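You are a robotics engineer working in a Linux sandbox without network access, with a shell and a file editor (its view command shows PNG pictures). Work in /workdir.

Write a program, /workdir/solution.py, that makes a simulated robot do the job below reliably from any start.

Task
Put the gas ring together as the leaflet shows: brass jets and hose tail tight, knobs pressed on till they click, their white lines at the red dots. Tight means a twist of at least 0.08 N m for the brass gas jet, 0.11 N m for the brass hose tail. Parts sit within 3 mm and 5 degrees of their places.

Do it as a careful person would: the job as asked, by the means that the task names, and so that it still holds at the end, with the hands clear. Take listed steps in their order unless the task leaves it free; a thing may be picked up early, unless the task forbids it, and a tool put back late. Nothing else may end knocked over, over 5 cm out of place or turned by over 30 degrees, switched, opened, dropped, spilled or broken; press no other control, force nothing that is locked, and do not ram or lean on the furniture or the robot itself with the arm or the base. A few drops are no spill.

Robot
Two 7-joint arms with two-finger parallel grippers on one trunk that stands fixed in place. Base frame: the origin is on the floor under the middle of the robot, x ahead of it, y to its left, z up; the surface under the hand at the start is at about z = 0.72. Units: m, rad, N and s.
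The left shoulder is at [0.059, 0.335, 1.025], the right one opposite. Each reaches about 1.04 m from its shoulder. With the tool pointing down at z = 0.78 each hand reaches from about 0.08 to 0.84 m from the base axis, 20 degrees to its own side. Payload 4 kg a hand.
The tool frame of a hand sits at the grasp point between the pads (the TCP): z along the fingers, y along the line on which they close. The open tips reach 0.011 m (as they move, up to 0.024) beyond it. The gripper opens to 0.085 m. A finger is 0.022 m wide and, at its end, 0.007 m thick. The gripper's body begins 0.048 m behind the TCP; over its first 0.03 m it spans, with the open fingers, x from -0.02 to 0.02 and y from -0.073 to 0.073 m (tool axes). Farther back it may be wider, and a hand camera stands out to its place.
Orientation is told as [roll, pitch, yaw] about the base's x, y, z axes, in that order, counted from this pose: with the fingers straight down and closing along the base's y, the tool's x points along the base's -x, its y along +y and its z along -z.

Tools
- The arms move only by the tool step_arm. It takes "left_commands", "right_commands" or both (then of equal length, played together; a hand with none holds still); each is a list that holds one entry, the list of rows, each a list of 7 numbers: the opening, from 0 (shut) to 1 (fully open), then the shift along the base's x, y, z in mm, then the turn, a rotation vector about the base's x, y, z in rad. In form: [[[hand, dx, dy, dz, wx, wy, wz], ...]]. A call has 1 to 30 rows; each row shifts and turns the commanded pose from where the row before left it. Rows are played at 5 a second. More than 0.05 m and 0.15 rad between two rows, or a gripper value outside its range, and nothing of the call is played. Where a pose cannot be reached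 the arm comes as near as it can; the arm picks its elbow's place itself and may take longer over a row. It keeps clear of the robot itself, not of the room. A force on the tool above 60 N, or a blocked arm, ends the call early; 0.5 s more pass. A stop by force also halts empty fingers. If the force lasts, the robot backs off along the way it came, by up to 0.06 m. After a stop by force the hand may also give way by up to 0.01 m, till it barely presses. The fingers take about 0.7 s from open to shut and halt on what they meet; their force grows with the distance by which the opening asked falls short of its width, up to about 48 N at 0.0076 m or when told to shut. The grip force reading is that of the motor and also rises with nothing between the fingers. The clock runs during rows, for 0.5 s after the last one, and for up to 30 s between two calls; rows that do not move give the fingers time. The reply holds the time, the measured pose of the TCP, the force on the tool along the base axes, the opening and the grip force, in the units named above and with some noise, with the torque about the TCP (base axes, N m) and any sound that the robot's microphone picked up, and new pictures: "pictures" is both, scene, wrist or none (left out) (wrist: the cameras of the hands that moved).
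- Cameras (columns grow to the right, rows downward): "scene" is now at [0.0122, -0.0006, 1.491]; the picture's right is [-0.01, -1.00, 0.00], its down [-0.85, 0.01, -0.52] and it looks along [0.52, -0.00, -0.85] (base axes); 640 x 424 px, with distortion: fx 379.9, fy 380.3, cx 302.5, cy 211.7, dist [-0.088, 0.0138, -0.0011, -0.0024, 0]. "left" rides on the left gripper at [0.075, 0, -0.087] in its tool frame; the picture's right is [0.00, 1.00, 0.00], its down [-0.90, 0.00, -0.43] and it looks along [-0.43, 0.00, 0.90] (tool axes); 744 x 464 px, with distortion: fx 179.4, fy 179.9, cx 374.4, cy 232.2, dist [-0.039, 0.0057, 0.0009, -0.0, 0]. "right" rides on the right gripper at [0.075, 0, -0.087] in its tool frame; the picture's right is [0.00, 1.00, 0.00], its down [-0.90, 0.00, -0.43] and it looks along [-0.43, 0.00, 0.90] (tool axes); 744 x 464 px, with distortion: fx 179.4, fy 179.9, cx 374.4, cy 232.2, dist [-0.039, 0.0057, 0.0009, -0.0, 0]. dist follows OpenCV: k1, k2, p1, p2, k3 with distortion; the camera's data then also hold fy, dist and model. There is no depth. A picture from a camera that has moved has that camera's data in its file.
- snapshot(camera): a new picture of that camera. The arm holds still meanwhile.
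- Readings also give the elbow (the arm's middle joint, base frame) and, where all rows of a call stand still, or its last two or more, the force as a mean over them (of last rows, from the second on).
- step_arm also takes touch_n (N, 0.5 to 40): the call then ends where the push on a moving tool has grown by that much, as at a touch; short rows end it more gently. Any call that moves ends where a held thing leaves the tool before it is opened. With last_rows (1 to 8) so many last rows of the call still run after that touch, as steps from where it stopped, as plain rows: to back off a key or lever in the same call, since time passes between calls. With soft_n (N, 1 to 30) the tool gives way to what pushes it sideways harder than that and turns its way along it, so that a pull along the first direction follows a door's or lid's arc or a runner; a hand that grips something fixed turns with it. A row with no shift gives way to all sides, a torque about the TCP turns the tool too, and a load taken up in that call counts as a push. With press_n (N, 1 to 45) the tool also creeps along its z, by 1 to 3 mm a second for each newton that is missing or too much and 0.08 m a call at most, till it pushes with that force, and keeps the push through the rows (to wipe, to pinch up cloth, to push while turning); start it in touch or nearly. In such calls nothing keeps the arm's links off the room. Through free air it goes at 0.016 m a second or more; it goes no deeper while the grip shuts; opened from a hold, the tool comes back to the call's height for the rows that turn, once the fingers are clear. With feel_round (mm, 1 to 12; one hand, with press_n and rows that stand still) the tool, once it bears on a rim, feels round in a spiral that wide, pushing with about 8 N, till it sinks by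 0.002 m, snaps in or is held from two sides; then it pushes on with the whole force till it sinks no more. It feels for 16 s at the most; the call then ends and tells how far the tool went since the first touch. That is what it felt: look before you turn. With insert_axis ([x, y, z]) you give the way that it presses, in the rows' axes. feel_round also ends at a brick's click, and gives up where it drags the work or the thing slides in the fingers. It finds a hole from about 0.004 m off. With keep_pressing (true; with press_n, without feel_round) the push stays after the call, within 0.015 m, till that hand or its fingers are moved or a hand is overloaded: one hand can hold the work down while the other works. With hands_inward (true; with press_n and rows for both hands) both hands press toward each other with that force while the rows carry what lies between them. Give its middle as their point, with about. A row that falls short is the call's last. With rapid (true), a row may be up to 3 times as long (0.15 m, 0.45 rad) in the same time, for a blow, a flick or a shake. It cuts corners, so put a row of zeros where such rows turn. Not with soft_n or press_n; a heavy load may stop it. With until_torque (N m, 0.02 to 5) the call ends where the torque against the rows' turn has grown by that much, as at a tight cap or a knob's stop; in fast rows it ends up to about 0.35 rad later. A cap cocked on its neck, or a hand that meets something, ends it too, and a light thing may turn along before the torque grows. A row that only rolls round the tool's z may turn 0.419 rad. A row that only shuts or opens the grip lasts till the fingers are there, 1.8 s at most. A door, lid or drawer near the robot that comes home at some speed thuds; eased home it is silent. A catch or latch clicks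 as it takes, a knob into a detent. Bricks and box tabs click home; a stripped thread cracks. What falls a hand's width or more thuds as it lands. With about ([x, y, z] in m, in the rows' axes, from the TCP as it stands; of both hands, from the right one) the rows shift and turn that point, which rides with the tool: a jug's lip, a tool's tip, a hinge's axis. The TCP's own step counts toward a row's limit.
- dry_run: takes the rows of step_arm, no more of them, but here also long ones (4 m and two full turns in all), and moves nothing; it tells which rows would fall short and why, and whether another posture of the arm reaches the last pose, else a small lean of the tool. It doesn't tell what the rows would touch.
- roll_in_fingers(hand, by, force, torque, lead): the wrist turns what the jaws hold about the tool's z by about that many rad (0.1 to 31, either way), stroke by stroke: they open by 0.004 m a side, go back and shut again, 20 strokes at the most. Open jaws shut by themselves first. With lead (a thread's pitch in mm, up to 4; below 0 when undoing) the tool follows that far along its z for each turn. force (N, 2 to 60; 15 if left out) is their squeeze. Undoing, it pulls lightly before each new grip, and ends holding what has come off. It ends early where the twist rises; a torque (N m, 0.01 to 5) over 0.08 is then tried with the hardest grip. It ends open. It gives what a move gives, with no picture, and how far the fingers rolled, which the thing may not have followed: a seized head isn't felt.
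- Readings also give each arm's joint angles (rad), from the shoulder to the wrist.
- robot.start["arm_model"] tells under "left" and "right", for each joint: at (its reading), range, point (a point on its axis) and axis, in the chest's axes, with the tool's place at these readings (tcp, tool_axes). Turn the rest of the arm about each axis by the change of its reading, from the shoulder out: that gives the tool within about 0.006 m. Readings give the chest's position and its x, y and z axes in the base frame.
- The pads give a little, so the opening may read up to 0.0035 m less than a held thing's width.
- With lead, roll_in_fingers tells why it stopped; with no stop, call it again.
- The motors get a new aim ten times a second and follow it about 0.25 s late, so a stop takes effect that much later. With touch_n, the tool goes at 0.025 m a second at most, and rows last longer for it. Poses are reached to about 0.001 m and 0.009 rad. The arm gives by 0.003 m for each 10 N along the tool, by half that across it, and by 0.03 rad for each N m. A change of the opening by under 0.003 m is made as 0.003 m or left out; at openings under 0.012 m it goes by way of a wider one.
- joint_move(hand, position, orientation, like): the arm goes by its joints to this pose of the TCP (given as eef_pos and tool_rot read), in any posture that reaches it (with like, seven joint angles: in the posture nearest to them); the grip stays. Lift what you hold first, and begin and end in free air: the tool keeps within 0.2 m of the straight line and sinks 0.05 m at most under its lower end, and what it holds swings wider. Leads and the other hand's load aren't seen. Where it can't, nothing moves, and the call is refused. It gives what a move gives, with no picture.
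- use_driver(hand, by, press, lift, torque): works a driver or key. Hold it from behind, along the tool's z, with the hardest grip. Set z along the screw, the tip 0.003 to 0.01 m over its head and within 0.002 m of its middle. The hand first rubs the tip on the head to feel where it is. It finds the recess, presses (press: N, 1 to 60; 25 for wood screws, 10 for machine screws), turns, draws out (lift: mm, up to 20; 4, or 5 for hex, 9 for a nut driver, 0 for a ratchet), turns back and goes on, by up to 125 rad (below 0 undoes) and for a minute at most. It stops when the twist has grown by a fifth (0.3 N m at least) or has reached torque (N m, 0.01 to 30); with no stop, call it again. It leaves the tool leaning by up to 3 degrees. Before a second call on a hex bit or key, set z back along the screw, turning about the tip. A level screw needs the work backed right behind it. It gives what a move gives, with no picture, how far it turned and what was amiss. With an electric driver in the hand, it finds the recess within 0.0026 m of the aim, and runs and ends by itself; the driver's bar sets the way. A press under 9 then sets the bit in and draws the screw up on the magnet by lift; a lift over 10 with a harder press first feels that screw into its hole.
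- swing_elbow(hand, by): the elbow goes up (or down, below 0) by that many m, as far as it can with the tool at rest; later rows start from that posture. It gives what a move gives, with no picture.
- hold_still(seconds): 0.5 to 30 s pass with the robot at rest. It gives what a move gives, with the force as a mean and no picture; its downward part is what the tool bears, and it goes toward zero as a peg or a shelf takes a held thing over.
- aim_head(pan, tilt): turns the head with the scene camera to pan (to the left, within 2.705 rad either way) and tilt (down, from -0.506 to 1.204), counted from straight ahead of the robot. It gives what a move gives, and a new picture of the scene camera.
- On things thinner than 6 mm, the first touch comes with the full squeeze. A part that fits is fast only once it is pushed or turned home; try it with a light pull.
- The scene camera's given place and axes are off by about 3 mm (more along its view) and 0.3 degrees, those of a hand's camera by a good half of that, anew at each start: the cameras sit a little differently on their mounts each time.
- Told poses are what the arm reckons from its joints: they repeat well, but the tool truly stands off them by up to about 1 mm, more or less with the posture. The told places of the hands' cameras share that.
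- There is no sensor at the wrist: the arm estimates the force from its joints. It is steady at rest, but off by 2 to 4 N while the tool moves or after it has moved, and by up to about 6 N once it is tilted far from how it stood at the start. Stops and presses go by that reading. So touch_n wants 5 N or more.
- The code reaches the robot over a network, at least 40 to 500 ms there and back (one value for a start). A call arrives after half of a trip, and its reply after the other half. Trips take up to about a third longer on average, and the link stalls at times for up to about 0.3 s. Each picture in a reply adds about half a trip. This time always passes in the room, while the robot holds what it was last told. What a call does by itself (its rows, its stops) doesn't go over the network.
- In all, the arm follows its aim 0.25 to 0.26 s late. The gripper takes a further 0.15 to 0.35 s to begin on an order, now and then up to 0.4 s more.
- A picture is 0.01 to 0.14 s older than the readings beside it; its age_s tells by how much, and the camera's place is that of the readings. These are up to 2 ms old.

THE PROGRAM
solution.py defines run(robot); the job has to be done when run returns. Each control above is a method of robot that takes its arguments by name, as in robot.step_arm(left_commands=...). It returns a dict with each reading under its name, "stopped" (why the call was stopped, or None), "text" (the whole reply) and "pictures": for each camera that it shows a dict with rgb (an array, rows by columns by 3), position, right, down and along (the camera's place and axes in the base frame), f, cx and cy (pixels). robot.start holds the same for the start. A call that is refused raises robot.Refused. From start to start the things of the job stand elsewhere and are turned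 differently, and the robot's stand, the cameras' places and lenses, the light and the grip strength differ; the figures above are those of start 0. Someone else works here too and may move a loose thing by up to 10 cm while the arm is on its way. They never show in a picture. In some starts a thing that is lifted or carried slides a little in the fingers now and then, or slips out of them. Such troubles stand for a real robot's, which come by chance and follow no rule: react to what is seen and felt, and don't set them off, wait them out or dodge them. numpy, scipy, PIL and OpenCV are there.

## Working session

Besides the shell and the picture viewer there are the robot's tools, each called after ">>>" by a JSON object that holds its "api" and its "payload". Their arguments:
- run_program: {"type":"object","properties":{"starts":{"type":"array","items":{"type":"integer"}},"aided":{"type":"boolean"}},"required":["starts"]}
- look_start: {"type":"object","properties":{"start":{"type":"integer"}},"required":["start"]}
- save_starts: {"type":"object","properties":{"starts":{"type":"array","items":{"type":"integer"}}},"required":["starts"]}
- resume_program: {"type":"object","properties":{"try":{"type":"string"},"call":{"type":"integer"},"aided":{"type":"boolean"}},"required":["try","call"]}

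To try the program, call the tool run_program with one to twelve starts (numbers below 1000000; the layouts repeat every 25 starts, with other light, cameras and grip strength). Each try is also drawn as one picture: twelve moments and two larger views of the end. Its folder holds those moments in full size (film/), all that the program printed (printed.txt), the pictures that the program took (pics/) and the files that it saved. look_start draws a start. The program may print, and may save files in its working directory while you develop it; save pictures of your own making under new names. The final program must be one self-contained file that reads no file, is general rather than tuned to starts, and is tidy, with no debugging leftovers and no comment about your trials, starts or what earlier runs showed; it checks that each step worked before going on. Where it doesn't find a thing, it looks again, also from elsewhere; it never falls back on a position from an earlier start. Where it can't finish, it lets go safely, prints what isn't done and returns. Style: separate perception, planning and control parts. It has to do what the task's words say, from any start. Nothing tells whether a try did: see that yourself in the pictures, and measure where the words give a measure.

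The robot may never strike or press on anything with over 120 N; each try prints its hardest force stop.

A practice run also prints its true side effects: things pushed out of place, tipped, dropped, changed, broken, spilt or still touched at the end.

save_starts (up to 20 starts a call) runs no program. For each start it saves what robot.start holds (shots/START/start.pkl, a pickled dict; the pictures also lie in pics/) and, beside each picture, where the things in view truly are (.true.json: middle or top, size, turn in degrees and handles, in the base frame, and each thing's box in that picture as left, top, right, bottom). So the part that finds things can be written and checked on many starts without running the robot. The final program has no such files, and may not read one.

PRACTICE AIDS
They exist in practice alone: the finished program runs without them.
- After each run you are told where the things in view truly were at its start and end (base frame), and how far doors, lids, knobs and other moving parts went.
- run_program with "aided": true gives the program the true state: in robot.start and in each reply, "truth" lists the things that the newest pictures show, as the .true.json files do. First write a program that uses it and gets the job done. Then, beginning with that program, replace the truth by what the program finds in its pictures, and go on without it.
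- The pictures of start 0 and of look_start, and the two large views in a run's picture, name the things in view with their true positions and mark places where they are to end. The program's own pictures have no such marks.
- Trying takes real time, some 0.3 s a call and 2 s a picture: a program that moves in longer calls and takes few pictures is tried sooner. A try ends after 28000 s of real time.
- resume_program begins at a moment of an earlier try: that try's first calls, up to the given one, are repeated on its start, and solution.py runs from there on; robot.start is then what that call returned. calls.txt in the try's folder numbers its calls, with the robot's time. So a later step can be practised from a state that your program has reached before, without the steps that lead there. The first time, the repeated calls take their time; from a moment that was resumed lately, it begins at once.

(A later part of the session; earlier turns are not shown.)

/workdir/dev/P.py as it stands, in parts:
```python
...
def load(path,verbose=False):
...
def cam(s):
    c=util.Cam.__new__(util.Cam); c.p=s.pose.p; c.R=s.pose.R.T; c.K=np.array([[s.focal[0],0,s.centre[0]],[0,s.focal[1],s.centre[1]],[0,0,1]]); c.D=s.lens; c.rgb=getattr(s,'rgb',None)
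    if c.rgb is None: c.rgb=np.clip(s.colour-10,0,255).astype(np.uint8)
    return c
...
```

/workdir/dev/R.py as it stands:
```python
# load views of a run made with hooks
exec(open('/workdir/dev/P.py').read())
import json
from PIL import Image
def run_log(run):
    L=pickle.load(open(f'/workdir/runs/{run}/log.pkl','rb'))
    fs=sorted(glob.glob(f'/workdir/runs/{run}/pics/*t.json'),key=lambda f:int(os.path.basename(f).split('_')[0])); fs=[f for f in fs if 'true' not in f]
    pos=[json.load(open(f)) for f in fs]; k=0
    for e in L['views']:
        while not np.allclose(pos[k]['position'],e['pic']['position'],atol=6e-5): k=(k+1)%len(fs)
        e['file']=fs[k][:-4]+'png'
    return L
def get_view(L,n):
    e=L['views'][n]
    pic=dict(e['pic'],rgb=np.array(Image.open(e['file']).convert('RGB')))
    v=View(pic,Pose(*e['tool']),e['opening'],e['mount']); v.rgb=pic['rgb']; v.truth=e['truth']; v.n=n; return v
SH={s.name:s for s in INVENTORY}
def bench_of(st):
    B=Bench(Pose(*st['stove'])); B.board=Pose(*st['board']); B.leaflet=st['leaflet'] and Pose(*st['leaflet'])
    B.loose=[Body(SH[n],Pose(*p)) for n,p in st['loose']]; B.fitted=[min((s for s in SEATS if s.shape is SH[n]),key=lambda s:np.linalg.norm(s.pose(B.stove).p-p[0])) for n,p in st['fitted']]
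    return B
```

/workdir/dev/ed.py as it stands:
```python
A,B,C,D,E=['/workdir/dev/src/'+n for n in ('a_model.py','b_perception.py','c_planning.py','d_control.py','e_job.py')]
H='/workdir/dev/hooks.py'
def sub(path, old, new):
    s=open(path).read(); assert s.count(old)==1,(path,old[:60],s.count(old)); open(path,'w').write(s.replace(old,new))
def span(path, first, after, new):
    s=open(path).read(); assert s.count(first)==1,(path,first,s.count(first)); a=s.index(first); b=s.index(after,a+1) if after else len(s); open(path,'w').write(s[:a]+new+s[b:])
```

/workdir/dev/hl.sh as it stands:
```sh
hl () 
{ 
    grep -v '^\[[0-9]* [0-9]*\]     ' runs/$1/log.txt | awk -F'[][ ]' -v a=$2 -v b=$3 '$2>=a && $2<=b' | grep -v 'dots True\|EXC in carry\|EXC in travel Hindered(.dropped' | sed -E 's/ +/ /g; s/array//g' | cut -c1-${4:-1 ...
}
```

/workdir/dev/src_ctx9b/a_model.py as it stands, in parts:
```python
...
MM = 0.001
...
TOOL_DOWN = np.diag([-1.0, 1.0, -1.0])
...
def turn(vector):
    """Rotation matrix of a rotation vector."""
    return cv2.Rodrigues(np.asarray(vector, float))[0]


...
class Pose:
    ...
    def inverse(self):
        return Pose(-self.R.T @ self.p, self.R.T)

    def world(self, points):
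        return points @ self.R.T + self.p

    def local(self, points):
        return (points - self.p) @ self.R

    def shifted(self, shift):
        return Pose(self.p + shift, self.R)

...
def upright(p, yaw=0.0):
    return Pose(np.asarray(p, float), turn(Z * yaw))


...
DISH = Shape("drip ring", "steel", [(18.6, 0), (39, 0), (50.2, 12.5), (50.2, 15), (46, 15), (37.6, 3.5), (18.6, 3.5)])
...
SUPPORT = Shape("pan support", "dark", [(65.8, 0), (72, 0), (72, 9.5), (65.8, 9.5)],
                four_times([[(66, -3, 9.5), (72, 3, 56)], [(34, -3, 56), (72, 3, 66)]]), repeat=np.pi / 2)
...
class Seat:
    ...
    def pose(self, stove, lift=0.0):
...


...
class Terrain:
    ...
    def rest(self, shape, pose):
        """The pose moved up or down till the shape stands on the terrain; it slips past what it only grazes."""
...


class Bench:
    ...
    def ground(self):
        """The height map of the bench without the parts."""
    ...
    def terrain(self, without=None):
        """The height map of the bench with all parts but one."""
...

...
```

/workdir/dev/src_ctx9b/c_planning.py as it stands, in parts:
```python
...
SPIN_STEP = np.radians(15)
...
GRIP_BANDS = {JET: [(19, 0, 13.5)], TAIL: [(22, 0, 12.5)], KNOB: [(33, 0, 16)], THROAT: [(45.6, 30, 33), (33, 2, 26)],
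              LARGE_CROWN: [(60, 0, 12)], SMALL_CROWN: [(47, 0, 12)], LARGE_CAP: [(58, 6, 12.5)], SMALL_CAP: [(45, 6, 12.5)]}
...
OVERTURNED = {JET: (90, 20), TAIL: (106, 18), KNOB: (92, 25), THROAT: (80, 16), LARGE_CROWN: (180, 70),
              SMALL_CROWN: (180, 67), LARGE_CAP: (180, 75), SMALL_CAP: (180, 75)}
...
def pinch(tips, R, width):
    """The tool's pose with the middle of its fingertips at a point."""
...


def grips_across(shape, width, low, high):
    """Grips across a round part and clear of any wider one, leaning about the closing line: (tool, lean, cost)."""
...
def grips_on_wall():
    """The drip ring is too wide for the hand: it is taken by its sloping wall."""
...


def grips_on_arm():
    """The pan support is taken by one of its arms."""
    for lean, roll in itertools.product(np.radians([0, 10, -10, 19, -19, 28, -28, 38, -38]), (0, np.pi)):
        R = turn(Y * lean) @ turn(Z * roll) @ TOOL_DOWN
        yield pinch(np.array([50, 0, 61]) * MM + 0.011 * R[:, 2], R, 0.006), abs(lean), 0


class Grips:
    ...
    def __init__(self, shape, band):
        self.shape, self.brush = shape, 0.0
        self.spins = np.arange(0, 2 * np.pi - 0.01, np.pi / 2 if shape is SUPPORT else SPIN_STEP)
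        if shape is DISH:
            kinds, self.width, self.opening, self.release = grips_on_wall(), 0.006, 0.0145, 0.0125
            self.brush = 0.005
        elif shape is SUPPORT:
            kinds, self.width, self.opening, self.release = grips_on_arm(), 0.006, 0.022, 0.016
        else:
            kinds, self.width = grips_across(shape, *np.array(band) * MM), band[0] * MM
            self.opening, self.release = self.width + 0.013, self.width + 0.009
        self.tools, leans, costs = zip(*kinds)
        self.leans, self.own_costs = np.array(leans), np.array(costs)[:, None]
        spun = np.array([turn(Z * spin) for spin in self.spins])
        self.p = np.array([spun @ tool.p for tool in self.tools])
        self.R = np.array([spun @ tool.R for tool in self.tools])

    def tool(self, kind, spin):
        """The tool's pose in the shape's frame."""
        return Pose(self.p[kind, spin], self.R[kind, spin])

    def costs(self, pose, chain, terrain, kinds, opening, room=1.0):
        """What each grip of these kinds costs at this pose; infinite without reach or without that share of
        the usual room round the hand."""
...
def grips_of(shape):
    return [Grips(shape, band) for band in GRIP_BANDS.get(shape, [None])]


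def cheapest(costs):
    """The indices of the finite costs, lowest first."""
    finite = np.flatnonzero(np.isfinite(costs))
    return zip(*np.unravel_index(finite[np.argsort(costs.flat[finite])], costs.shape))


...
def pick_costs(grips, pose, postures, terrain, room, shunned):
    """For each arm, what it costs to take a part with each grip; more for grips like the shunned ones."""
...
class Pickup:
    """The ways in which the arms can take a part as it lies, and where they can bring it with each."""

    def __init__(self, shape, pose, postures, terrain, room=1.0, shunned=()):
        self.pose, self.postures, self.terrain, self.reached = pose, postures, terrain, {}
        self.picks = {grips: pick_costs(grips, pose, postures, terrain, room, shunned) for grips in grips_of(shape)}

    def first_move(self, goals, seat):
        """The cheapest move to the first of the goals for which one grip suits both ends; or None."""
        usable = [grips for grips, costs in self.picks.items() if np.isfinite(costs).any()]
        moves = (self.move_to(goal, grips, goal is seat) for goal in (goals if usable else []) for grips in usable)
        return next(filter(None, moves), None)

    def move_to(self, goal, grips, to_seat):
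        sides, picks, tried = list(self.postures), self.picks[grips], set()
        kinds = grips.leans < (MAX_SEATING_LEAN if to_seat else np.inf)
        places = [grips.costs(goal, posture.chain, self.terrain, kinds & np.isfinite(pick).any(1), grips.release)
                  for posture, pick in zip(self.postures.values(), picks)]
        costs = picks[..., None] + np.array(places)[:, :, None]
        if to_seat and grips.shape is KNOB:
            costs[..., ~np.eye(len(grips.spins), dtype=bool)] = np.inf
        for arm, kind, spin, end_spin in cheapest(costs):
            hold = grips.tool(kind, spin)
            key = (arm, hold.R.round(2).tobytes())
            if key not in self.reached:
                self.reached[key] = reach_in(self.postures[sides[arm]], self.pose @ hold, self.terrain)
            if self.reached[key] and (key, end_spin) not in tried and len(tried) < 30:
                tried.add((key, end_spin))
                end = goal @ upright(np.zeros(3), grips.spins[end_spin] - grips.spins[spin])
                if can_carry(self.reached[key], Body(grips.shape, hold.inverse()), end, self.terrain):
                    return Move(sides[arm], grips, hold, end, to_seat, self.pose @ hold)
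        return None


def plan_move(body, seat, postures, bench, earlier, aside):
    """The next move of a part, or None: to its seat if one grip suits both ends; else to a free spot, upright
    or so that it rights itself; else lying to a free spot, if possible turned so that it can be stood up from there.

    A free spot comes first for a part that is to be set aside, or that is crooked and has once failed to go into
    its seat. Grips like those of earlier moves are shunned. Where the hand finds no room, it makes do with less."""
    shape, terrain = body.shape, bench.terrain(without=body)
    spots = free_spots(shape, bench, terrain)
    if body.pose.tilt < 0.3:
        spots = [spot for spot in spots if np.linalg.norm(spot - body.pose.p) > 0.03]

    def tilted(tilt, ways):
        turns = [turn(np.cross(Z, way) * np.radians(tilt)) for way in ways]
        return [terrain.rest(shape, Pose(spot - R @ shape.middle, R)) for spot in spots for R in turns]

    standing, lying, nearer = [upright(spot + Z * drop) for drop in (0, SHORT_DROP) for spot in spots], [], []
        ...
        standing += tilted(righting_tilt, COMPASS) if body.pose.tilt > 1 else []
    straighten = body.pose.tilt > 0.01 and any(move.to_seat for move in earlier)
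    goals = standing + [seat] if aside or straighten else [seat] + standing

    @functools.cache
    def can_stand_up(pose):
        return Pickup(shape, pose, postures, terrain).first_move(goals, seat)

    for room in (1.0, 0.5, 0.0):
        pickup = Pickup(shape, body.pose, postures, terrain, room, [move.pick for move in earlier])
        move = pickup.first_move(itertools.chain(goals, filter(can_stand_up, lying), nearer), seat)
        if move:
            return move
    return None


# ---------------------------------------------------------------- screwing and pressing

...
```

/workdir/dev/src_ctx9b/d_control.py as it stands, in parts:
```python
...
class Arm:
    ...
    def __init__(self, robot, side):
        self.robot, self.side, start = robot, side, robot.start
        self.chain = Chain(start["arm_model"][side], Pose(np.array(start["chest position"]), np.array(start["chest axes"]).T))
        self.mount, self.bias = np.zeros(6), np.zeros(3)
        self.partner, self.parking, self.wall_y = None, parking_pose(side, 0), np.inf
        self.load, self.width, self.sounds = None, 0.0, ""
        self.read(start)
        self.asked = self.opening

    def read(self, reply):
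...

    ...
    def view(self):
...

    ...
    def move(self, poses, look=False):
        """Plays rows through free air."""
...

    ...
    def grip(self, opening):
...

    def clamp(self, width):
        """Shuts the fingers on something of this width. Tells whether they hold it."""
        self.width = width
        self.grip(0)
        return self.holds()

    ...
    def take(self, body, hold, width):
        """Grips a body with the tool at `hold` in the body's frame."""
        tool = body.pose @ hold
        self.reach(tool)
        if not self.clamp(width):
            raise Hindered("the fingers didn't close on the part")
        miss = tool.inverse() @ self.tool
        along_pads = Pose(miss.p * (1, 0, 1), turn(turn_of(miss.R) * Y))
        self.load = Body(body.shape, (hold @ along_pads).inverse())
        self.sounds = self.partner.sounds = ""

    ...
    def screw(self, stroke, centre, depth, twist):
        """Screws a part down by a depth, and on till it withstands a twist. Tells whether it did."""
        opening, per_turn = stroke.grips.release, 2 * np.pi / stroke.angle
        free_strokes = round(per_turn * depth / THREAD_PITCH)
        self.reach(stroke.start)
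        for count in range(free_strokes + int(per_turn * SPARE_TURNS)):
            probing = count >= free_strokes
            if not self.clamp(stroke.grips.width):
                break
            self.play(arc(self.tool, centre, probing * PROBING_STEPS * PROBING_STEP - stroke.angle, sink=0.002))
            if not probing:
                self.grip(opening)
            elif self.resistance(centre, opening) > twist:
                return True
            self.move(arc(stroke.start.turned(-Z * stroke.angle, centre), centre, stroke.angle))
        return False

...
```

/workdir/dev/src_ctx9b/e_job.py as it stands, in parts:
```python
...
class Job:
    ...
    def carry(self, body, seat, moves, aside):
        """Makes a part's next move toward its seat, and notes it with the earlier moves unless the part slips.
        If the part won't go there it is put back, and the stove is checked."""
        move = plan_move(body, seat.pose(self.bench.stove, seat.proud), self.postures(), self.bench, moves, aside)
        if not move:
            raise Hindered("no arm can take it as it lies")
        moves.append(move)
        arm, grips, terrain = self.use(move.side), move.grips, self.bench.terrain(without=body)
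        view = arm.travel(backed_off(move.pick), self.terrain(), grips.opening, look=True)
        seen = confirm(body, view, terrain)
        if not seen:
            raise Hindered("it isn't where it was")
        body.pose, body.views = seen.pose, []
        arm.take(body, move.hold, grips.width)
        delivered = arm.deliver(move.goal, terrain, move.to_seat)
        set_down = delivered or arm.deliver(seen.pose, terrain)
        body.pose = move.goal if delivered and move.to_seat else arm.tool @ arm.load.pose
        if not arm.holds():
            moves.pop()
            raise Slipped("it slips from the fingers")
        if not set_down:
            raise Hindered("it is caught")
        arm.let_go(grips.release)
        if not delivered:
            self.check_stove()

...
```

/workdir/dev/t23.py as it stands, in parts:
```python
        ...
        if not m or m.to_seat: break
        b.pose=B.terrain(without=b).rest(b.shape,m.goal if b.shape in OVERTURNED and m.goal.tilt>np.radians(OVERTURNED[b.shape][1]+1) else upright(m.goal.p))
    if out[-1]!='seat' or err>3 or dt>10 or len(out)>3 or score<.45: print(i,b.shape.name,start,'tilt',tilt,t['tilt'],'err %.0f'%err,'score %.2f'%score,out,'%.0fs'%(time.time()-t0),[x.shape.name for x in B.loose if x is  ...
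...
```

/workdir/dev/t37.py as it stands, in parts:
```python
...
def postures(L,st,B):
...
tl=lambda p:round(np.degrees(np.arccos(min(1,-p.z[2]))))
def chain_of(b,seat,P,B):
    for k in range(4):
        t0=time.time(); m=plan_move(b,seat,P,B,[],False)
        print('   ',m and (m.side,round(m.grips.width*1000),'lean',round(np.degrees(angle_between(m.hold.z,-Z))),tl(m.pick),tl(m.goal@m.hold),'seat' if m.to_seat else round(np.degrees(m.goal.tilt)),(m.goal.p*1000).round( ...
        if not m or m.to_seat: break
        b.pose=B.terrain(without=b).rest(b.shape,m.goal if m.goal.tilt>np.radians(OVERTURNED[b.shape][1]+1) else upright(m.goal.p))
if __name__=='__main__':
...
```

>>> {"api": "run_program", "payload": {"starts": [162,163,166,167,169,171], "aided": true}}

```text
start 162: the program ran to its end; ended at 668 s after 258 calls; force stops 0; side effects: none; picture: runs/021_start162/film.png
truly, at the start (base frame, m): burner drip ring middle [0.539, 0.495, 0.737], turned 177.0 degrees; burner throat middle [0.843, 0.41, 0.739], turned 12.0 degrees; large flame crown middle [0.675, -0.097, 0.736], turned -90.0 degrees; large burner cap middle [0.543, 0.393, 0.737], turned 89.0 degrees; round pan support middle [0.73, 0.569, 0.763], turned 162.0 degrees; burner drip ring middle [0.534, -0.252, 0.737], turned -17.0 degrees; burner throat middle [0.76, -0.092, 0.749], turned -90.0 degrees; small flame crown middle [0.685, 0.433, 0.736], turned -135.0 degrees; small burner cap middle [0.501, -0.082, 0.734], turned -158.0 degrees; round pan support middle [0.723, -0.219, 0.763], turned -90.0 degrees; brass gas jet middle [0.543, 0.203, 0.739], turned -90.0 degrees; gas ring knob middle [0.556, 0.274, 0.74], turned 16.0 degrees; brass gas jet middle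 [0.525, 0.127, 0.739], turned 56.0 degrees; gas ring knob middle [0.54, 0.003, 0.74], turned -65.0 degrees; brass hose tail middle [0.545, 0.164, 0.739], turned -75.0 degrees; table gas ring middle [0.693, 0.143, 0.761], turned -90.0 degrees
truly, at the end (base frame, m): burner drip ring middle [0.539, 0.495, 0.737], turned 177.0 degrees; burner throat middle [0.843, 0.41, 0.739], turned 12.0 degrees; large flame crown middle [0.675, -0.097, 0.736], turned -90.0 degrees; large burner cap middle [0.543, 0.393, 0.737], turned 89.0 degrees; round pan support middle [0.73, 0.569, 0.763], turned 162.0 degrees; burner drip ring middle [0.534, -0.252, 0.737], turned -17.0 degrees; burner throat middle [0.76, -0.092, 0.749], turned -90.0 degrees; small flame crown middle [0.685, 0.433, 0.736], turned -135.0 degrees; small burner cap middle [0.501, -0.082, 0.734], turned -158.0 degrees; round pan support middle [0.723, -0.219, 0.763], turned -90.0 degrees; brass gas jet middle [0.543, 0.203, 0.739], turned -90.0 degrees; gas ring knob middle [0.556, 0.274, 0.74], turned 16.0 degrees; brass gas jet middle [0.525, 0.127, 0.739], turned 56.0 degrees; gas ring knob middle [0.54, 0.003, 0.74], turned -65.0 degrees; brass hose tail middle [0.571, 0.168, 0.739], turned 117.0 degrees
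Stopped, because the hose tail can't be placed: no arm can take it as it lies. Not fitted: hose tail, left gas jet, right gas jet, left knob, right knob, left drip ring, right drip ring, left burner throat, right burner throat, left large flame crown, right small flame crown, left large burner cap, right small burner cap, left pan support, right pan support
[258 668] end; cpu 225 rss 357

start 163: the program ran to its end; ended at 1075 s after 498 calls; force stops 0; side effects: none; picture: runs/021_start163/film.png
truly, at the start (base frame, m): burner drip ring middle [0.518, 0.461, 0.737], turned -111.0 degrees; burner throat middle [0.818, 0.316, 0.744], turned 165.0 degrees; large flame crown middle [0.675, -0.147, 0.736], turned -90.0 degrees; large burner cap middle [0.524, 0.33, 0.737], turned 84.0 degrees; round pan support middle [0.736, 0.456, 0.763], turned -6.0 degrees; burner drip ring middle [0.568, -0.328, 0.737], turned 128.0 degrees; burner throat middle [0.76, -0.142, 0.749], turned -90.0 degrees; small flame crown middle [0.649, 0.332, 0.736], turned 166.0 degrees; small burner cap middle [0.538, -0.161, 0.737], turned -30.0 degrees; round pan support middle [0.723, -0.269, 0.763], turned -90.0 degrees; brass gas jet middle [0.561, 0.154, 0.739], turned -97.0 degrees; gas ring knob middle [0.5, 0.248, 0.736], turned -18.0 degrees; brass gas jet middle [0.545, 0.004, 0.739], turned 112.0 degrees; gas ring knob middle [0.543, -0.091, 0.74], turned -76.0 degrees; brass hose tail middle [0.556, 0.091, 0.739], turned 171.0 degrees; table gas ring middle [0.693, 0.093, 0.761], turned -90.0 degrees
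truly, at the end (base frame, m): burner drip ring middle [0.717, 0.189, 0.779], turned 39.0 degrees; burner throat middle [0.718, 0.19, 0.795], turned 120.0 degrees; large flame crown middle [0.717, 0.189, 0.815], turned -32.0 degrees; large burner cap middle [0.718, 0.189, 0.822], turned 68.0 degrees; round pan support middle [0.717, 0.19, 0.805], turned -90.0 degrees; burner drip ring middle [0.716, -0.004, 0.779], turned 111.0 degrees; burner throat middle [0.717, -0.004, 0.795], turned -76.0 degrees; small flame crown middle [0.718, -0.004, 0.815], turned -179.0 degrees; small burner cap middle [0.718, -0.003, 0.822], turned -99.0 degrees; round pan support middle [0.716, -0.005, 0.805], turned -90.0 degrees; gas ring knob middle [0.618, 0.141, 0.785], turned -89.0 degrees; gas ring knob middle [0.618, 0.044, 0.785], turned -91.0 degrees; brass hose tail middle [0.773, 0.093, 0.794], turned -138.0 degrees
The gas ring is put together.
[498 1075] end; cpu 121 rss 458

start 166: the program ran to its end; ended at 1063 s after 468 calls; force stops 0; side effects: none; picture: runs/021_start166/film.png
truly, at the start (base frame, m): burner drip ring middle [0.546, 0.45, 0.737], turned -141.0 degrees; burner throat middle [0.831, 0.245, 0.739], turned 2.0 degrees; large flame crown middle [0.675, -0.197, 0.736], turned -90.0 degrees; large burner cap middle [0.534, 0.298, 0.737], turned 97.0 degrees; round pan support middle [0.784, 0.382, 0.763], turned -154.0 degrees; burner drip ring middle [0.537, -0.352, 0.737], turned -68.0 degrees; burner throat middle [0.785, -0.206, 0.749], turned -7.0 degrees; small flame crown middle [0.623, 0.272, 0.736], turned -152.0 degrees; small burner cap middle [0.502, -0.181, 0.734], turned -68.0 degrees; round pan support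 middle [0.723, -0.319, 0.763], turned -90.0 degrees; brass gas jet middle [0.518, 0.071, 0.739], turned -139.0 degrees; gas ring knob middle [0.542, 0.211, 0.74], turned -75.0 degrees; brass gas jet middle [0.543, -0.017, 0.739], turned -90.0 degrees; gas ring knob middle [0.501, -0.074, 0.736], turned 164.0 degrees; brass hose tail middle [0.501, 0.007, 0.733], turned 161.0 degrees; table gas ring middle [0.693, 0.043, 0.761], turned -90.0 degrees
truly, at the end (base frame, m): burner drip ring middle [0.717, 0.14, 0.779], turned 53.0 degrees; burner throat middle [0.717, 0.139, 0.795], turned -28.0 degrees; large flame crown middle [0.717, 0.14, 0.815], turned 29.0 degrees; large burner cap middle [0.718, 0.14, 0.822], turned 82.0 degrees; round pan support middle [0.717, 0.14, 0.805], turned 180.0 degrees; burner drip ring middle [0.718, -0.054, 0.779], turned -84.0 degrees; burner throat middle [0.718, -0.054, 0.795], turned -8.0 degrees; small flame crown middle [0.718, -0.055, 0.815], turned -105.0 degrees; small burner cap middle [0.717, -0.054, 0.822], turned 149.0 degrees; round pan support middle [0.717, -0.055, 0.805], turned -90.0 degrees; gas ring knob middle [0.618, 0.091, 0.785], turned -90.0 degrees; gas ring knob middle [0.618, -0.006, 0.785], turned -89.0 degrees; brass hose tail middle [0.773, 0.043, 0.794], turned 100.0 degrees
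The gas ring is put together.
[468 1063] end; cpu 112 rss 458

start 167: the program ran to its end; ended at 1483 s after 649 calls; force stops 0; side effects: none; picture: runs/021_start167/film.png
truly, at the start (base frame, m): burner drip ring middle [0.575, 0.432, 0.737], turned 121.0 degrees; burner throat middle [0.837, 0.2, 0.739], turned 96.0 degrees; large flame crown middle [0.675, -0.197, 0.736], turned -90.0 degrees; large burner cap middle [0.559, 0.297, 0.737], turned -33.0 degrees; round pan support middle [0.758, 0.464, 0.761], turned 111.0 degrees; burner drip ring middle [0.524, -0.39, 0.736], turned 74.0 degrees; burner throat middle [0.841, -0.18, 0.74], turned -133.0 degrees; small flame crown middle [0.675, 0.283, 0.736], turned -90.0 degrees; small burner cap middle [0.503, -0.282, 0.734], turned -155.0 degrees; round pan support middle [0.719, -0.346, 0.763], turned 95.0 degrees; brass gas jet middle [0.489, 0.105, 0.729], turned 104.0 degrees; gas ring knob middle [0.525, 0.197, 0.74], turned -162.0 degrees; brass gas jet middle [0.543, -0.017, 0.739], turned -90.0 degrees; gas ring knob middle [0.503, -0.11, 0.737], turned 159.0 degrees; brass hose tail middle [0.541, 0.027, 0.739], turned -28.0 degrees; table gas ring middle [0.693, 0.043, 0.761], turned -90.0 degrees
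truly, at the end (base frame, m): burner drip ring middle [0.717, 0.14, 0.779], turned -91.0 degrees; burner throat middle [0.718, 0.139, 0.795], turned 72.0 degrees; large flame crown middle [0.718, 0.139, 0.815], turned -122.0 degrees; large burner cap middle [0.718, 0.139, 0.822], turned -48.0 degrees; round pan support middle [0.717, 0.14, 0.805], turned 0.0 degrees; burner drip ring middle [0.717, -0.054, 0.779], turned -75.0 degrees; burner throat middle [0.717, -0.054, 0.795], turned -134.0 degrees; small flame crown middle [0.717, -0.054, 0.815], turned -46.0 degrees; small burner cap middle [0.718, -0.053, 0.822], turned 84.0 degrees; round pan support middle [0.717, -0.054, 0.805], turned 180.0 degrees; gas ring knob middle [0.618, 0.091, 0.785], turned -90.0 degrees; gas ring knob middle [0.618, -0.006, 0.785], turned -90.0 degrees; brass hose tail middle [0.773, 0.043, 0.794], turned -154.0 degrees
truly, parts that move: fridge door turns from 0 (shut) to 120 (open) degrees: 0 at the start, 0 to 0 on the way, 0 at the end
The gas ring is put together.
[649 1483] end; cpu 142 rss 595

start 169: the program ran to its end; ended at 1196 s after 527 calls; force stops 0; side effects: none; picture: runs/021_start169/film.png
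truly, at the start (base frame, m): burner drip ring middle [0.535, 0.435, 0.737], turned 47.0 degrees; burner throat middle [0.854, 0.225, 0.739], turned 115.0 degrees; large flame crown middle [0.688, -0.192, 0.736], turned -166.0 degrees; large burner cap middle [0.501, 0.296, 0.734], turned 71.0 degrees; round pan support middle [0.721, 0.46, 0.763], turned -106.0 degrees; burner drip ring middle [0.521, -0.369, 0.737], turned 145.0 degrees; burner throat middle [0.834, -0.194, 0.739], turned -125.0 degrees; small flame crown middle [0.706, 0.283, 0.736], turned -26.0 degrees; small burner cap middle [0.515, -0.234, 0.737], turned 115.0 degrees; round pan support middle [0.723, -0.319, 0.763], turned -90.0 degrees; brass gas jet middle [0.543, 0.103, 0.739], turned -90.0 degrees; gas ring knob middle [0.515, 0.155, 0.74], turned -95.0 degrees; brass gas jet middle [0.481, -0.061, 0.729], turned 34.0 degrees; gas ring knob middle [0.549, -0.161, 0.74], turned -35.0 degrees; brass hose tail middle [0.537, -0.022, 0.739], turned -142.0 degrees; table gas ring middle [0.693, 0.043, 0.761], turned -90.0 degrees
truly, at the end (base frame, m): burner drip ring middle [0.718, 0.139, 0.779], turned -1.0 degrees; burner throat middle [0.718, 0.14, 0.795], turned 86.0 degrees; large flame crown middle [0.718, 0.14, 0.815], turned 179.0 degrees; large burner cap middle [0.718, 0.139, 0.822], turned 99.0 degrees; round pan support middle [0.717, 0.14, 0.805], turned 180.0 degrees; burner drip ring middle [0.716, -0.054, 0.779], turned 130.0 degrees; burner throat middle [0.717, -0.054, 0.795], turned -94.0 degrees; small flame crown middle [0.717, -0.054, 0.815], turned -42.0 degrees; small burner cap middle [0.717, -0.054, 0.822], turned -137.0 degrees; round pan support middle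 [0.717, -0.055, 0.805], turned -90.0 degrees; gas ring knob middle [0.618, 0.091, 0.785], turned -91.0 degrees; gas ring knob middle [0.618, -0.006, 0.785], turned -91.0 degrees; brass hose tail middle [0.773, 0.043, 0.794], turned -122.0 degrees
truly, parts that move: fridge door turns from 0 (shut) to 120 (open) degrees: 0 at the start, 0 to 0 on the way, 0 at the end
The gas ring is put together.
[527 1196] end; cpu 127 rss 463

start 171: the program ran to its end; ended at 1091 s after 504 calls; force stops 0; side effects: none; picture: runs/021_start171/film.png
truly, at the start (base frame, m): burner drip ring middle [0.532, 0.42, 0.737], turned -121.0 degrees; burner throat middle [0.836, 0.258, 0.741], turned 49.0 degrees; large flame crown middle [0.675, -0.197, 0.736], turned -90.0 degrees; large burner cap middle [0.532, 0.275, 0.737], turned 7.0 degrees; round pan support middle [0.779, 0.436, 0.761], turned 23.0 degrees; burner drip ring middle [0.563, -0.388, 0.737], turned 24.0 degrees; burner throat middle [0.839, -0.131, 0.739], turned 59.0 degrees; small flame crown middle [0.675, 0.283, 0.736], turned -90.0 degrees; small burner cap middle [0.575, -0.219, 0.737], turned -90.0 degrees; round pan support middle [0.723, -0.319, 0.763], turned -90.0 degrees; brass gas jet middle [0.543, 0.103, 0.739], turned -90.0 degrees; gas ring knob middle [0.54, 0.183, 0.74], turned -115.0 degrees; brass gas jet middle [0.543, -0.017, 0.739], turned -90.0 degrees; gas ring knob middle [0.531, -0.061, 0.74], turned 168.0 degrees; brass hose tail middle [0.548, 0.02, 0.739], turned -92.0 degrees; table gas ring middle [0.693, 0.043, 0.761], turned -90.0 degrees
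truly, at the end (base frame, m): burner drip ring middle [0.717, 0.14, 0.779], turned -165.0 degrees; burner throat middle [0.717, 0.14, 0.795], turned 90.0 degrees; large flame crown middle [0.717, 0.139, 0.815], turned 31.0 degrees; large burner cap middle [0.717, 0.14, 0.822], turned -3.0 degrees; round pan support middle [0.717, 0.14, 0.805], turned 0.0 degrees; burner drip ring middle [0.717, -0.054, 0.779], turned 24.0 degrees; burner throat middle [0.718, -0.054, 0.795], turned 77.0 degrees; small flame crown middle [0.718, -0.054, 0.815], turned -73.0 degrees; small burner cap middle [0.717, -0.054, 0.822], turned -121.0 degrees; round pan support middle [0.717, -0.054, 0.805], turned -90.0 degrees; gas ring knob middle [0.618, 0.091, 0.785], turned -90.0 degrees; gas ring knob middle [0.618, -0.006, 0.785], turned -90.0 degrees; brass hose tail middle [0.773, 0.043, 0.794], turned -147.0 degrees
The gas ring is put together.
[504 1091] end; cpu 122 rss 441
```

```bash
cd /workdir; source dev/hl.sh; hl 021_start162 34 120 200 | sed -n '13,60p'
```

```text
[34 92] hose tail [545.3 163.6 738.4] tilt 105 yaw 20 score 0.63 TRUE err [ 0.3 -0.4 -0.6] tilt 10
[34 92] knob [540.3 2.4 740. ] tilt 0 yaw 115 score 0.70 TRUE err [ 0.3 -0.6 0. ] tilt 0 yaw -6
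[34 92] knob [556.4 273.4 740. ] tilt 0 yaw -163 score 0.60 TRUE err [ 0.4 -0.6 0. ] tilt 0 yaw 1
[34 92] gas jet [525.3 126.6 739. ] tilt 0 yaw -7 score 0.74 TRUE err [ 0.3 -0.4 0. ] tilt 0 yaw 
[34 92] gas jet [543.4 202.5 739. ] tilt 0 yaw 2 score 0.70 TRUE err [ 0.4 -0.5 0. ] tilt 0 yaw -
[34 92] ===== hose tail
[39 134] inspect True [32, 33, 34, 35] hose tail [544.9 164. 738.6] tilt 106 yaw -19 score 0.61 TRUE err [-0.1 0. -0.4] tilt 106 yaw -75.0 z [0.723, 0.754]
[39 134] plan hose tail ('left', 22, 10, 0, (([638.1, 141.9, 786. ]), 106))
[40 142] confirm view 36 hose tail [544.9 164. 738.6] tilt 106 yaw -18 score 0.62 TRUE err [-0.1 0. -0.4] tilt 106 yaw -75.0 z [0.723, 0.754] moved [0. 0. 0.]
[44 149] STOP stopped in row 5 (left hand): the held thing left the tool; the commanded pose is now the measured one
[44 149] EXC in travel Hindered('stopped in row 5 (left hand): the held thing left the tool; the commanded pose is now the 
[44 149] deliver False off [-81.6 33.1 22.4] o 0.0
[44 149] deliver False off [16.2 -5.7 64.8] o 0.0
[47 156] SEARCH hose tail [556.2 158. 802.6]
[51 164] find_parts 3 of 3
[51 164] hose tail [571.4 168. 738.7] tilt 107 yaw -1 score 0.59 TRUE err [ 0.4 0. -0.3] tilt 10
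[51 164] hose tail [584. 187.2 747.2] tilt 68 yaw 5 score 0.44 TRUE err [13. 19.2 8.2] tilt 106 
[51 164] hose tail [568.8 253.7 750.4] tilt 114 yaw -34 score 0.42 TRUE err [-2.2 85.7 11.4] tilt 1
[55 178] inspect True [41, 42, 43, 44] hose tail [571.3 168.1 738.1] tilt 106 yaw -1 score 0.56 TRUE err [ 0.3 0.1 -0.9] tilt 106 yaw 117.0 z [0.72, 0.758]
[55 178] FOUND hose tail [571.3 168.1 738.1] tilt 106 yaw -1 score 0.56 TRUE err [ 0.3 0.1 -0.9] tilt 106 yaw 117.0 z [0.72, 0.758]
[55 178] RECHECK []
[55 178] recheck done
[55 178] plan hose tail None
[58 183] SEARCH hose tail [571.3 168.1 738.1]
[62 192] find_parts 2 of 3
[62 192] hose tail [571.2 168.1 738.2] tilt 106 yaw -1 score 0.60 TRUE err [ 0.2 0.1 -0.8] tilt 10
[62 192] hose tail [655.5 333.9 784.3] tilt 61 yaw 4 score 0.43 TRUE err [ 84.5 165.9 45.3] tilt 1
[66 205] inspect True [49, 50, 51, 52] hose tail [571.4 168.1 738.6] tilt 106 yaw 1 score 0.56 TRUE err [ 0.4 0.1 -0.4] tilt 106 yaw 117.0 z [0.72, 0.758]
[66 205] FOUND hose tail [571.4 168.1 738.6] tilt 106 yaw 1 score 0.56 TRUE err [ 0.4 0.1 -0.4] tilt 106 yaw 117.0 z [0.72, 0.758]
[66 205] plan hose tail None
[69 210] SEARCH hose tail [571.4 168.1 738.6]
[73 218] find_parts 3 of 3
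[73 218] hose tail [571.4 167.7 738.5] tilt 106 yaw 0 score 0.59 TRUE err [ 0.4 -0.3 -0.5] tilt 106
[73 218] hose tail [654.1 335.9 780.3] tilt 62 yaw 3 score 0.39 TRUE err [ 83.1 167.9 41.3] tilt 1
[73 218] hose tail [695.6 320.2 786.6] tilt 141 yaw 23 score 0.35 TRUE err [124.6 152.2 47.6] tilt
[77 231] inspect True [57, 58, 59, 60] hose tail [571.2 168.1 738.5] tilt 106 yaw -1 score 0.58 TRUE err [ 0.2 0.1 -0.5] tilt 106 yaw 117.0 z [0.72, 0.758]
[77 231] FOUND hose tail [571.2 168.1 738.5] tilt 106 yaw -1 score 0.58 TRUE err [ 0.2 0.1 -0.5] tilt 106 yaw 117.0 z [0.72, 0.758]
[77 231] plan hose tail None
[80 236] SEARCH hose tail [571.2 168.1 738.5]
[84 244] find_parts 3 of 3
[84 244] hose tail [571.3 168.1 738.6] tilt 106 yaw -1 score 0.62 TRUE err [ 0.3 0.1 -0.4] tilt 10
[84 244] hose tail [617.1 332.9 786. ] tilt 62 yaw 22 score 0.39 TRUE err [ 46.1 164.9 47. ] tilt 
[84 244] hose tail [699.3 322.4 783.6] tilt 141 yaw 28 score 0.35 TRUE err [128.3 154.4 44.6] tilt
[88 258] inspect True [65, 66, 67, 68] hose tail [571.1 168.2 738.4] tilt 106 yaw 5 score 0.57 TRUE err [ 0.1 0.2 -0.6] tilt 106 yaw 117.0 z [0.72, 0.758]
[88 258] FOUND hose tail [571.1 168.2 738.4] tilt 106 yaw 5 score 0.57 TRUE err [ 0.1 0.2 -0.6] tilt 106 yaw 117.0 z [0.72, 0.758]
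[88 258] plan hose tail None
[91 263] SEARCH hose tail [571.1 168.2 738.4]
[95 271] find_parts 3 of 3
```

```bash
cd /workdir; cat > /tmp/t.py <<'EOF'
__name__='x'
exec(open('dev/t37.py').read())
L=pickle.load(open('runs/021_start162/log.pkl','rb'))
st=[s for s in L['states'] if 'plan' in s][0]
B=bench_of(st); b=B.loose[st['plan']['index']]; P=postures(L,st,B); ter=B.terrain(without=b)
print('tail z',b.pose.z,'band centre',b.pose.world(6*MM*Z)*1000,'stove front',B.stove.p[0]-.102,[(x.shape.name[:12],(x.middle*1000).round()) for x in B.loose if np.linalg.norm(x.middle-b.middle)<.16])
def report(ter):
  for room in (1,.5,0):
    pk=Pickup(b.shape,b.pose,P,ter,room)
    for g,c in pk.picks.items():
        k=np.argwhere(np.isfinite(c)); print(' ',room,len(k),sorted({(int(a),round(np.degrees(g.leans[i])),tl(b.pose@g.tool(i,s))) for a,i,s in k})[:12])
report(ter); print('ground only'); report(B.ground())
EOF
python /tmp/t.py | cut -c1-300; ls runs/021_start162/pics | sed -n '125,135p'
```

```text
tail z [-0.49 -0.83 -0.27] band centre [577.11 178.05 741.42] stove front 0.5912604877247758 [('knob', array([556., 273., 740.])), ('gas jet', array([525., 127., 739.])), ('gas jet', array([543., 203., 739.])), ('hose tail', array([571., 168., 738.]))]
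  1 0 []
  0.5 0 []
  0 0 []
ground only
  1 0 []
  0.5 0 []
  0 0 []
106_left.json
106_left.png
108_left.json
108_left.png
109_left.json
109_left.png
110_left.json
110_left.png
111_left.json
111_left.png
112_left.json
```

```bash
cd /workdir; cat > /tmp/t2.py <<'EOF'
exec(open('dev/R.py').read())
L=run_log('021_start162'); ims=[]
for n in (41,43,44):
    v=get_view(L,n); ims.append(util.view(cam(v),np.array([.571,.168,.74]),.07,330,gam=.8)[0])
cv2.imwrite('dev/v/b.png',np.hstack(ims))
EOF
python /tmp/t2.py
```

```text
(no output)
```

View /workdir/dev/v/b.png

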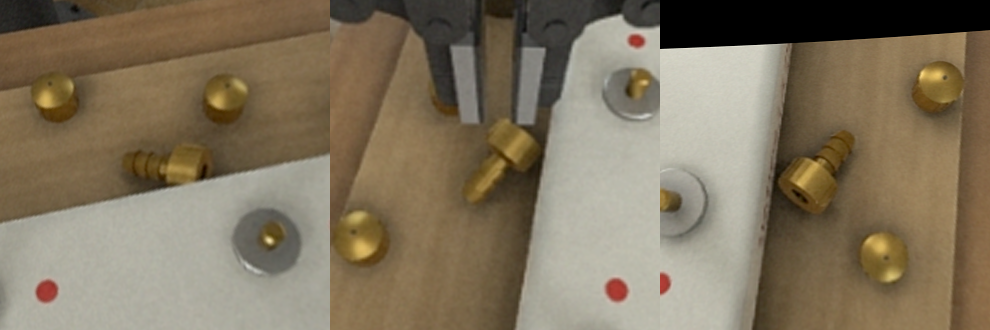

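```bash
cd /workdir; cat > /tmp/e.py <<'EOF'
exec(open('/workdir/dev/ed.py').read())
span(C,'def grips_on_arm():','    def tool(self, kind, spin):','''def leaning_tools():
    """The tool's axes closing along y, either way round, at a number of leans: (axes, lean)."""
    for lean, roll in itertools.product(np.radians([0, 10, -10, 19, -19, 28, -28, 38, -38]), (0, np.pi)):
        yield turn(Y * lean) @ turn(Z * roll) @ TOOL_DOWN, abs(lean)


def grips_on_arm():
    """The pan support is taken by one of its arms."""
    for R, lean in leaning_tools():
        yield pinch(np.array([50, 0, 61]) * MM + 0.011 * R[:, 2], R, 0.006), lean, 0


def grips_round(frame, width):
    """Grips round whatever lies at a frame's origin, closing along its y."""
    for (R, lean), depth, aside in itertools.product(leaning_tools(), (1.5, 4, 7), (-8, -4, 0, 4, 8)):
        yield frame @ pinch(R @ (aside, 0, depth) * MM, R, width), lean, 0.15 * abs(aside) + 2 * np.exp(-depth / 3)


class Grips:
    """The ways to hold a shape at one width: kinds of grip, each at a number of spins round the shape's axis.

    The fingers come in `spare[0]` wider than that and leave `spare[1]` wider; they may brush what lies `brush`
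    above them, and may find the part `give` narrower."""

    def __init__(self, shape, kinds, width, spare=(0.013, 0.009), spins=round(2 * np.pi / SPIN_STEP), brush=0.0, give=0.004):
        self.shape, self.width, self.brush, self.give = shape, width, brush, give
        self.opening, self.release = np.add(width, spare)
        self.spins = np.linspace(0, 2 * np.pi, spins, endpoint=False)
        tools, leans, costs = zip(*kinds)
        self.leans, self.own_costs = np.array(leans), np.array(costs)[:, None]
        spun = np.array([turn(Z * spin) for spin in self.spins])
        self.p = np.array([spun @ tool.p for tool in tools])
        self.R = np.array([spun @ tool.R for tool in tools])

''')
span(C,'''    return [Grips(shape, band) for band''','def cheapest(','''    if shape is DISH:
        return [Grips(shape, grips_on_wall(), 0.006, (0.0085, 0.0065), brush=0.005)]
    if shape is SUPPORT:
        return [Grips(shape, grips_on_arm(), 0.006, (0.016, 0.01), spins=4)]
    return [Grips(shape, grips_across(shape, *band), band[0]) for band in np.array(GRIP_BANDS[shape]) * MM]


def rough_grips(body):
    """Grips round the whole of a small part, from all sides, for when it lies too close to something for its proper
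    ones. The part may turn as the fingers shut."""
    shape, found = body.shape, []
    for yaw in np.arange(0, np.pi - 0.01, SPIN_STEP) if shape in GRIP_BANDS else []:
        frame = body.pose.inverse() @ upright(body.pose.world(shape.bulk), yaw)
        across = frame.local(shape.sparse)[:, 1]
        frame, width = frame @ upright(Y * (across.min() + across.max()) / 2), np.ptp(across)
        found.append(Grips(shape, grips_round(frame, width), width, (0.01, 0.008), spins=1, give=width - 0.005))
    return found


''')
sub(C,'''    def __init__(self, shape, pose, postures, terrain, room=1.0, shunned=()):
        self.pose, self.postures, self.terrain, self.reached = pose, postures, terrain, {}
        self.picks = {grips: pick_costs(grips, pose, postures, terrain, room, shunned) for grips in grips_of(shape)}
''','''    def __init__(self, choice, pose, postures, terrain, room=1.0, shunned=()):
        self.pose, self.postures, self.terrain, self.reached = pose, postures, terrain, {}
        self.picks = {grips: pick_costs(grips, pose, postures, terrain, room, shunned) for grips in choice}
''')
sub(C,'''        usable = [grips for grips, costs in self.picks.items() if np.isfinite(costs).any()]
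''','''        usable = [grips for grips, costs in self.picks.items() if np.isfinite(costs).any()]
        usable.sort(key=lambda grips: self.picks[grips].min() * (len(grips.spins) == 1))
''')
sub(C,"key = (arm, hold.R.round(2).tobytes())","key = (arm, hold.R.round(2).tobytes())")
sub(C,'Pickup(shape, pose, postures, terrain).first_move','Pickup(grips_of(shape), pose, postures, terrain).first_move')
span(C,'''    for room in (1.0, 0.5, 0.0):
        pickup''','# ---------------------------------------------------------------- screwing','''    def properly(room):
        pickup = Pickup(grips_of(shape), body.pose, postures, terrain, room, shunned)
        return pickup.first_move(itertools.chain(goals, filter(can_stand_up, lying), nearer), seat)

    def roughly(room):
        pickup = Pickup(rough_grips(body), body.pose, postures, terrain, room, shunned)
        return pickup.first_move([terrain.rest(shape, body.pose.shifted(spot - body.middle)) for spot in spots], seat)

    return properly(1.0) or properly(0.5) or roughly(0.5) or properly(0.0) or roughly(0.0)


''')
sub(C,'''    shape, terrain = body.shape, bench.terrain(without=body)
    spots = free_spots''','''    shape, terrain, shunned = body.shape, bench.terrain(without=body), [move.pick for move in earlier]
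    spots = free_spots''')
sub(C,'''Where the hand finds no room, it makes do with less."""''','''Where the hand finds no room, it makes do with less,
    or takes the part roughly to a free spot."""''')
# control
sub(D,'self.load, self.width, self.sounds = None, 0.0, ""','self.load, self.grips, self.sounds = None, None, ""')
span(D,'    def clamp(self, width):','''        """Grips a body with''','''    def clamp(self, grips):
        """Shuts the fingers on a part with one of these grips. Tells whether they hold it."""
        self.grips = grips
        self.grip(0)
        return self.holds()

    def holds(self):
        return self.squeeze > 12 and -self.grips.give < self.opening - self.grips.width < 0.004

    def take(self, body, hold, grips):
''')
sub(D,'if not self.clamp(width):','if not self.clamp(grips):')
sub(D,'self.clamp(stroke.grips.width)','self.clamp(stroke.grips)')
sub(E,'arm.take(body, move.hold, grips.width)','arm.take(body, move.hold, grips)')
EOF
python /tmp/e.py; sed -i 's/    m and (m.side/    m and (m.side/' dev/t37.py; python - <<'EOF'
import re
s=open('/workdir/dev/t37.py').read()
s=s.replace("b.pose=B.terrain(without=b).rest(b.shape,m.goal if m.goal.tilt>np.radians(OVERTURNED[b.shape][1]+1) else upright(m.goal.p))","b.pose=B.terrain(without=b).rest(b.shape,m.goal if b.shape in OVERTURNED and m.goal.tilt>np.radians(OVERTURNED[b.shape][1]+1) else upright(m.goal.p))").replace("m and (m.side,","m and (m.side,'ROUGH'*(len(m.grips.spins)==1),")
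open('/workdir/dev/t37.py','w').write(s)
EOF
python dev/t37.py 021_start162 019_start135 019_start143 018_start114 018_start115
```

```text
021_start162 55 hose tail [571. 168. 738.] 106 [-0.49 -0.83 -0.27]
    ('left', 'ROUGH', 37, 'lean', 101, 10, 10, 106, array([630., 157., 786.])) 0s
    ('left', '', 22, 'lean', 76, 30, 61, 18, array([615., 142., 775.])) 0s
    ('left', '', 22, 'lean', 10, 10, 10, 'seat', array([773., 143., 780.])) 0s
019_start135 89 burner throat [835. 274. 740.] 180 [-0. -0. -1.]
    ('left', '', 46, 'lean', 165, 15, 15, 180, array([631.,  93., 811.])) 8s
    ('right', '', 33, 'lean', 122, 58, 46, 80, array([645.,  81., 790.])) 1s
    ('left', '', 46, 'lean', 38, 47, 38, 'seat', array([717., 192., 777.])) 0s
019_start135 244 burner throat [ 822. -244.  742.] 81 [ 0.45 -0.88  0.15]
    ('right', 'ROUGH', 49, 'lean', 90, 19, 19, 81, array([623., 110., 791.])) 0s
    ('right', '', 46, 'lean', 38, 45, 38, 'seat', array([718.,  -2., 777.])) 0s
019_start143 373 small burner cap [693.  77. 789.] 31 [ 0.33 -0.39  0.86]
    ('left', 'ROUGH', 45, 'lean', 31, 0, 0, 31, array([618., 146., 780.])) 0s
    ('left', '', 45, 'lean', 10, 10, 10, 'seat', array([718.,  47., 815.])) 0s
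018_start114 277 gas jet [724. 424. 748.] 0 [-0.  0.  1.]
    ('left', 'ROUGH', 19, 'lean', 10, 10, 10, 0, array([620.,  -6., 772.])) 0s
    ('right', '', 19, 'lean', 10, 10, 10, 'seat', array([ 718., -103.,  789.])) 0s
```

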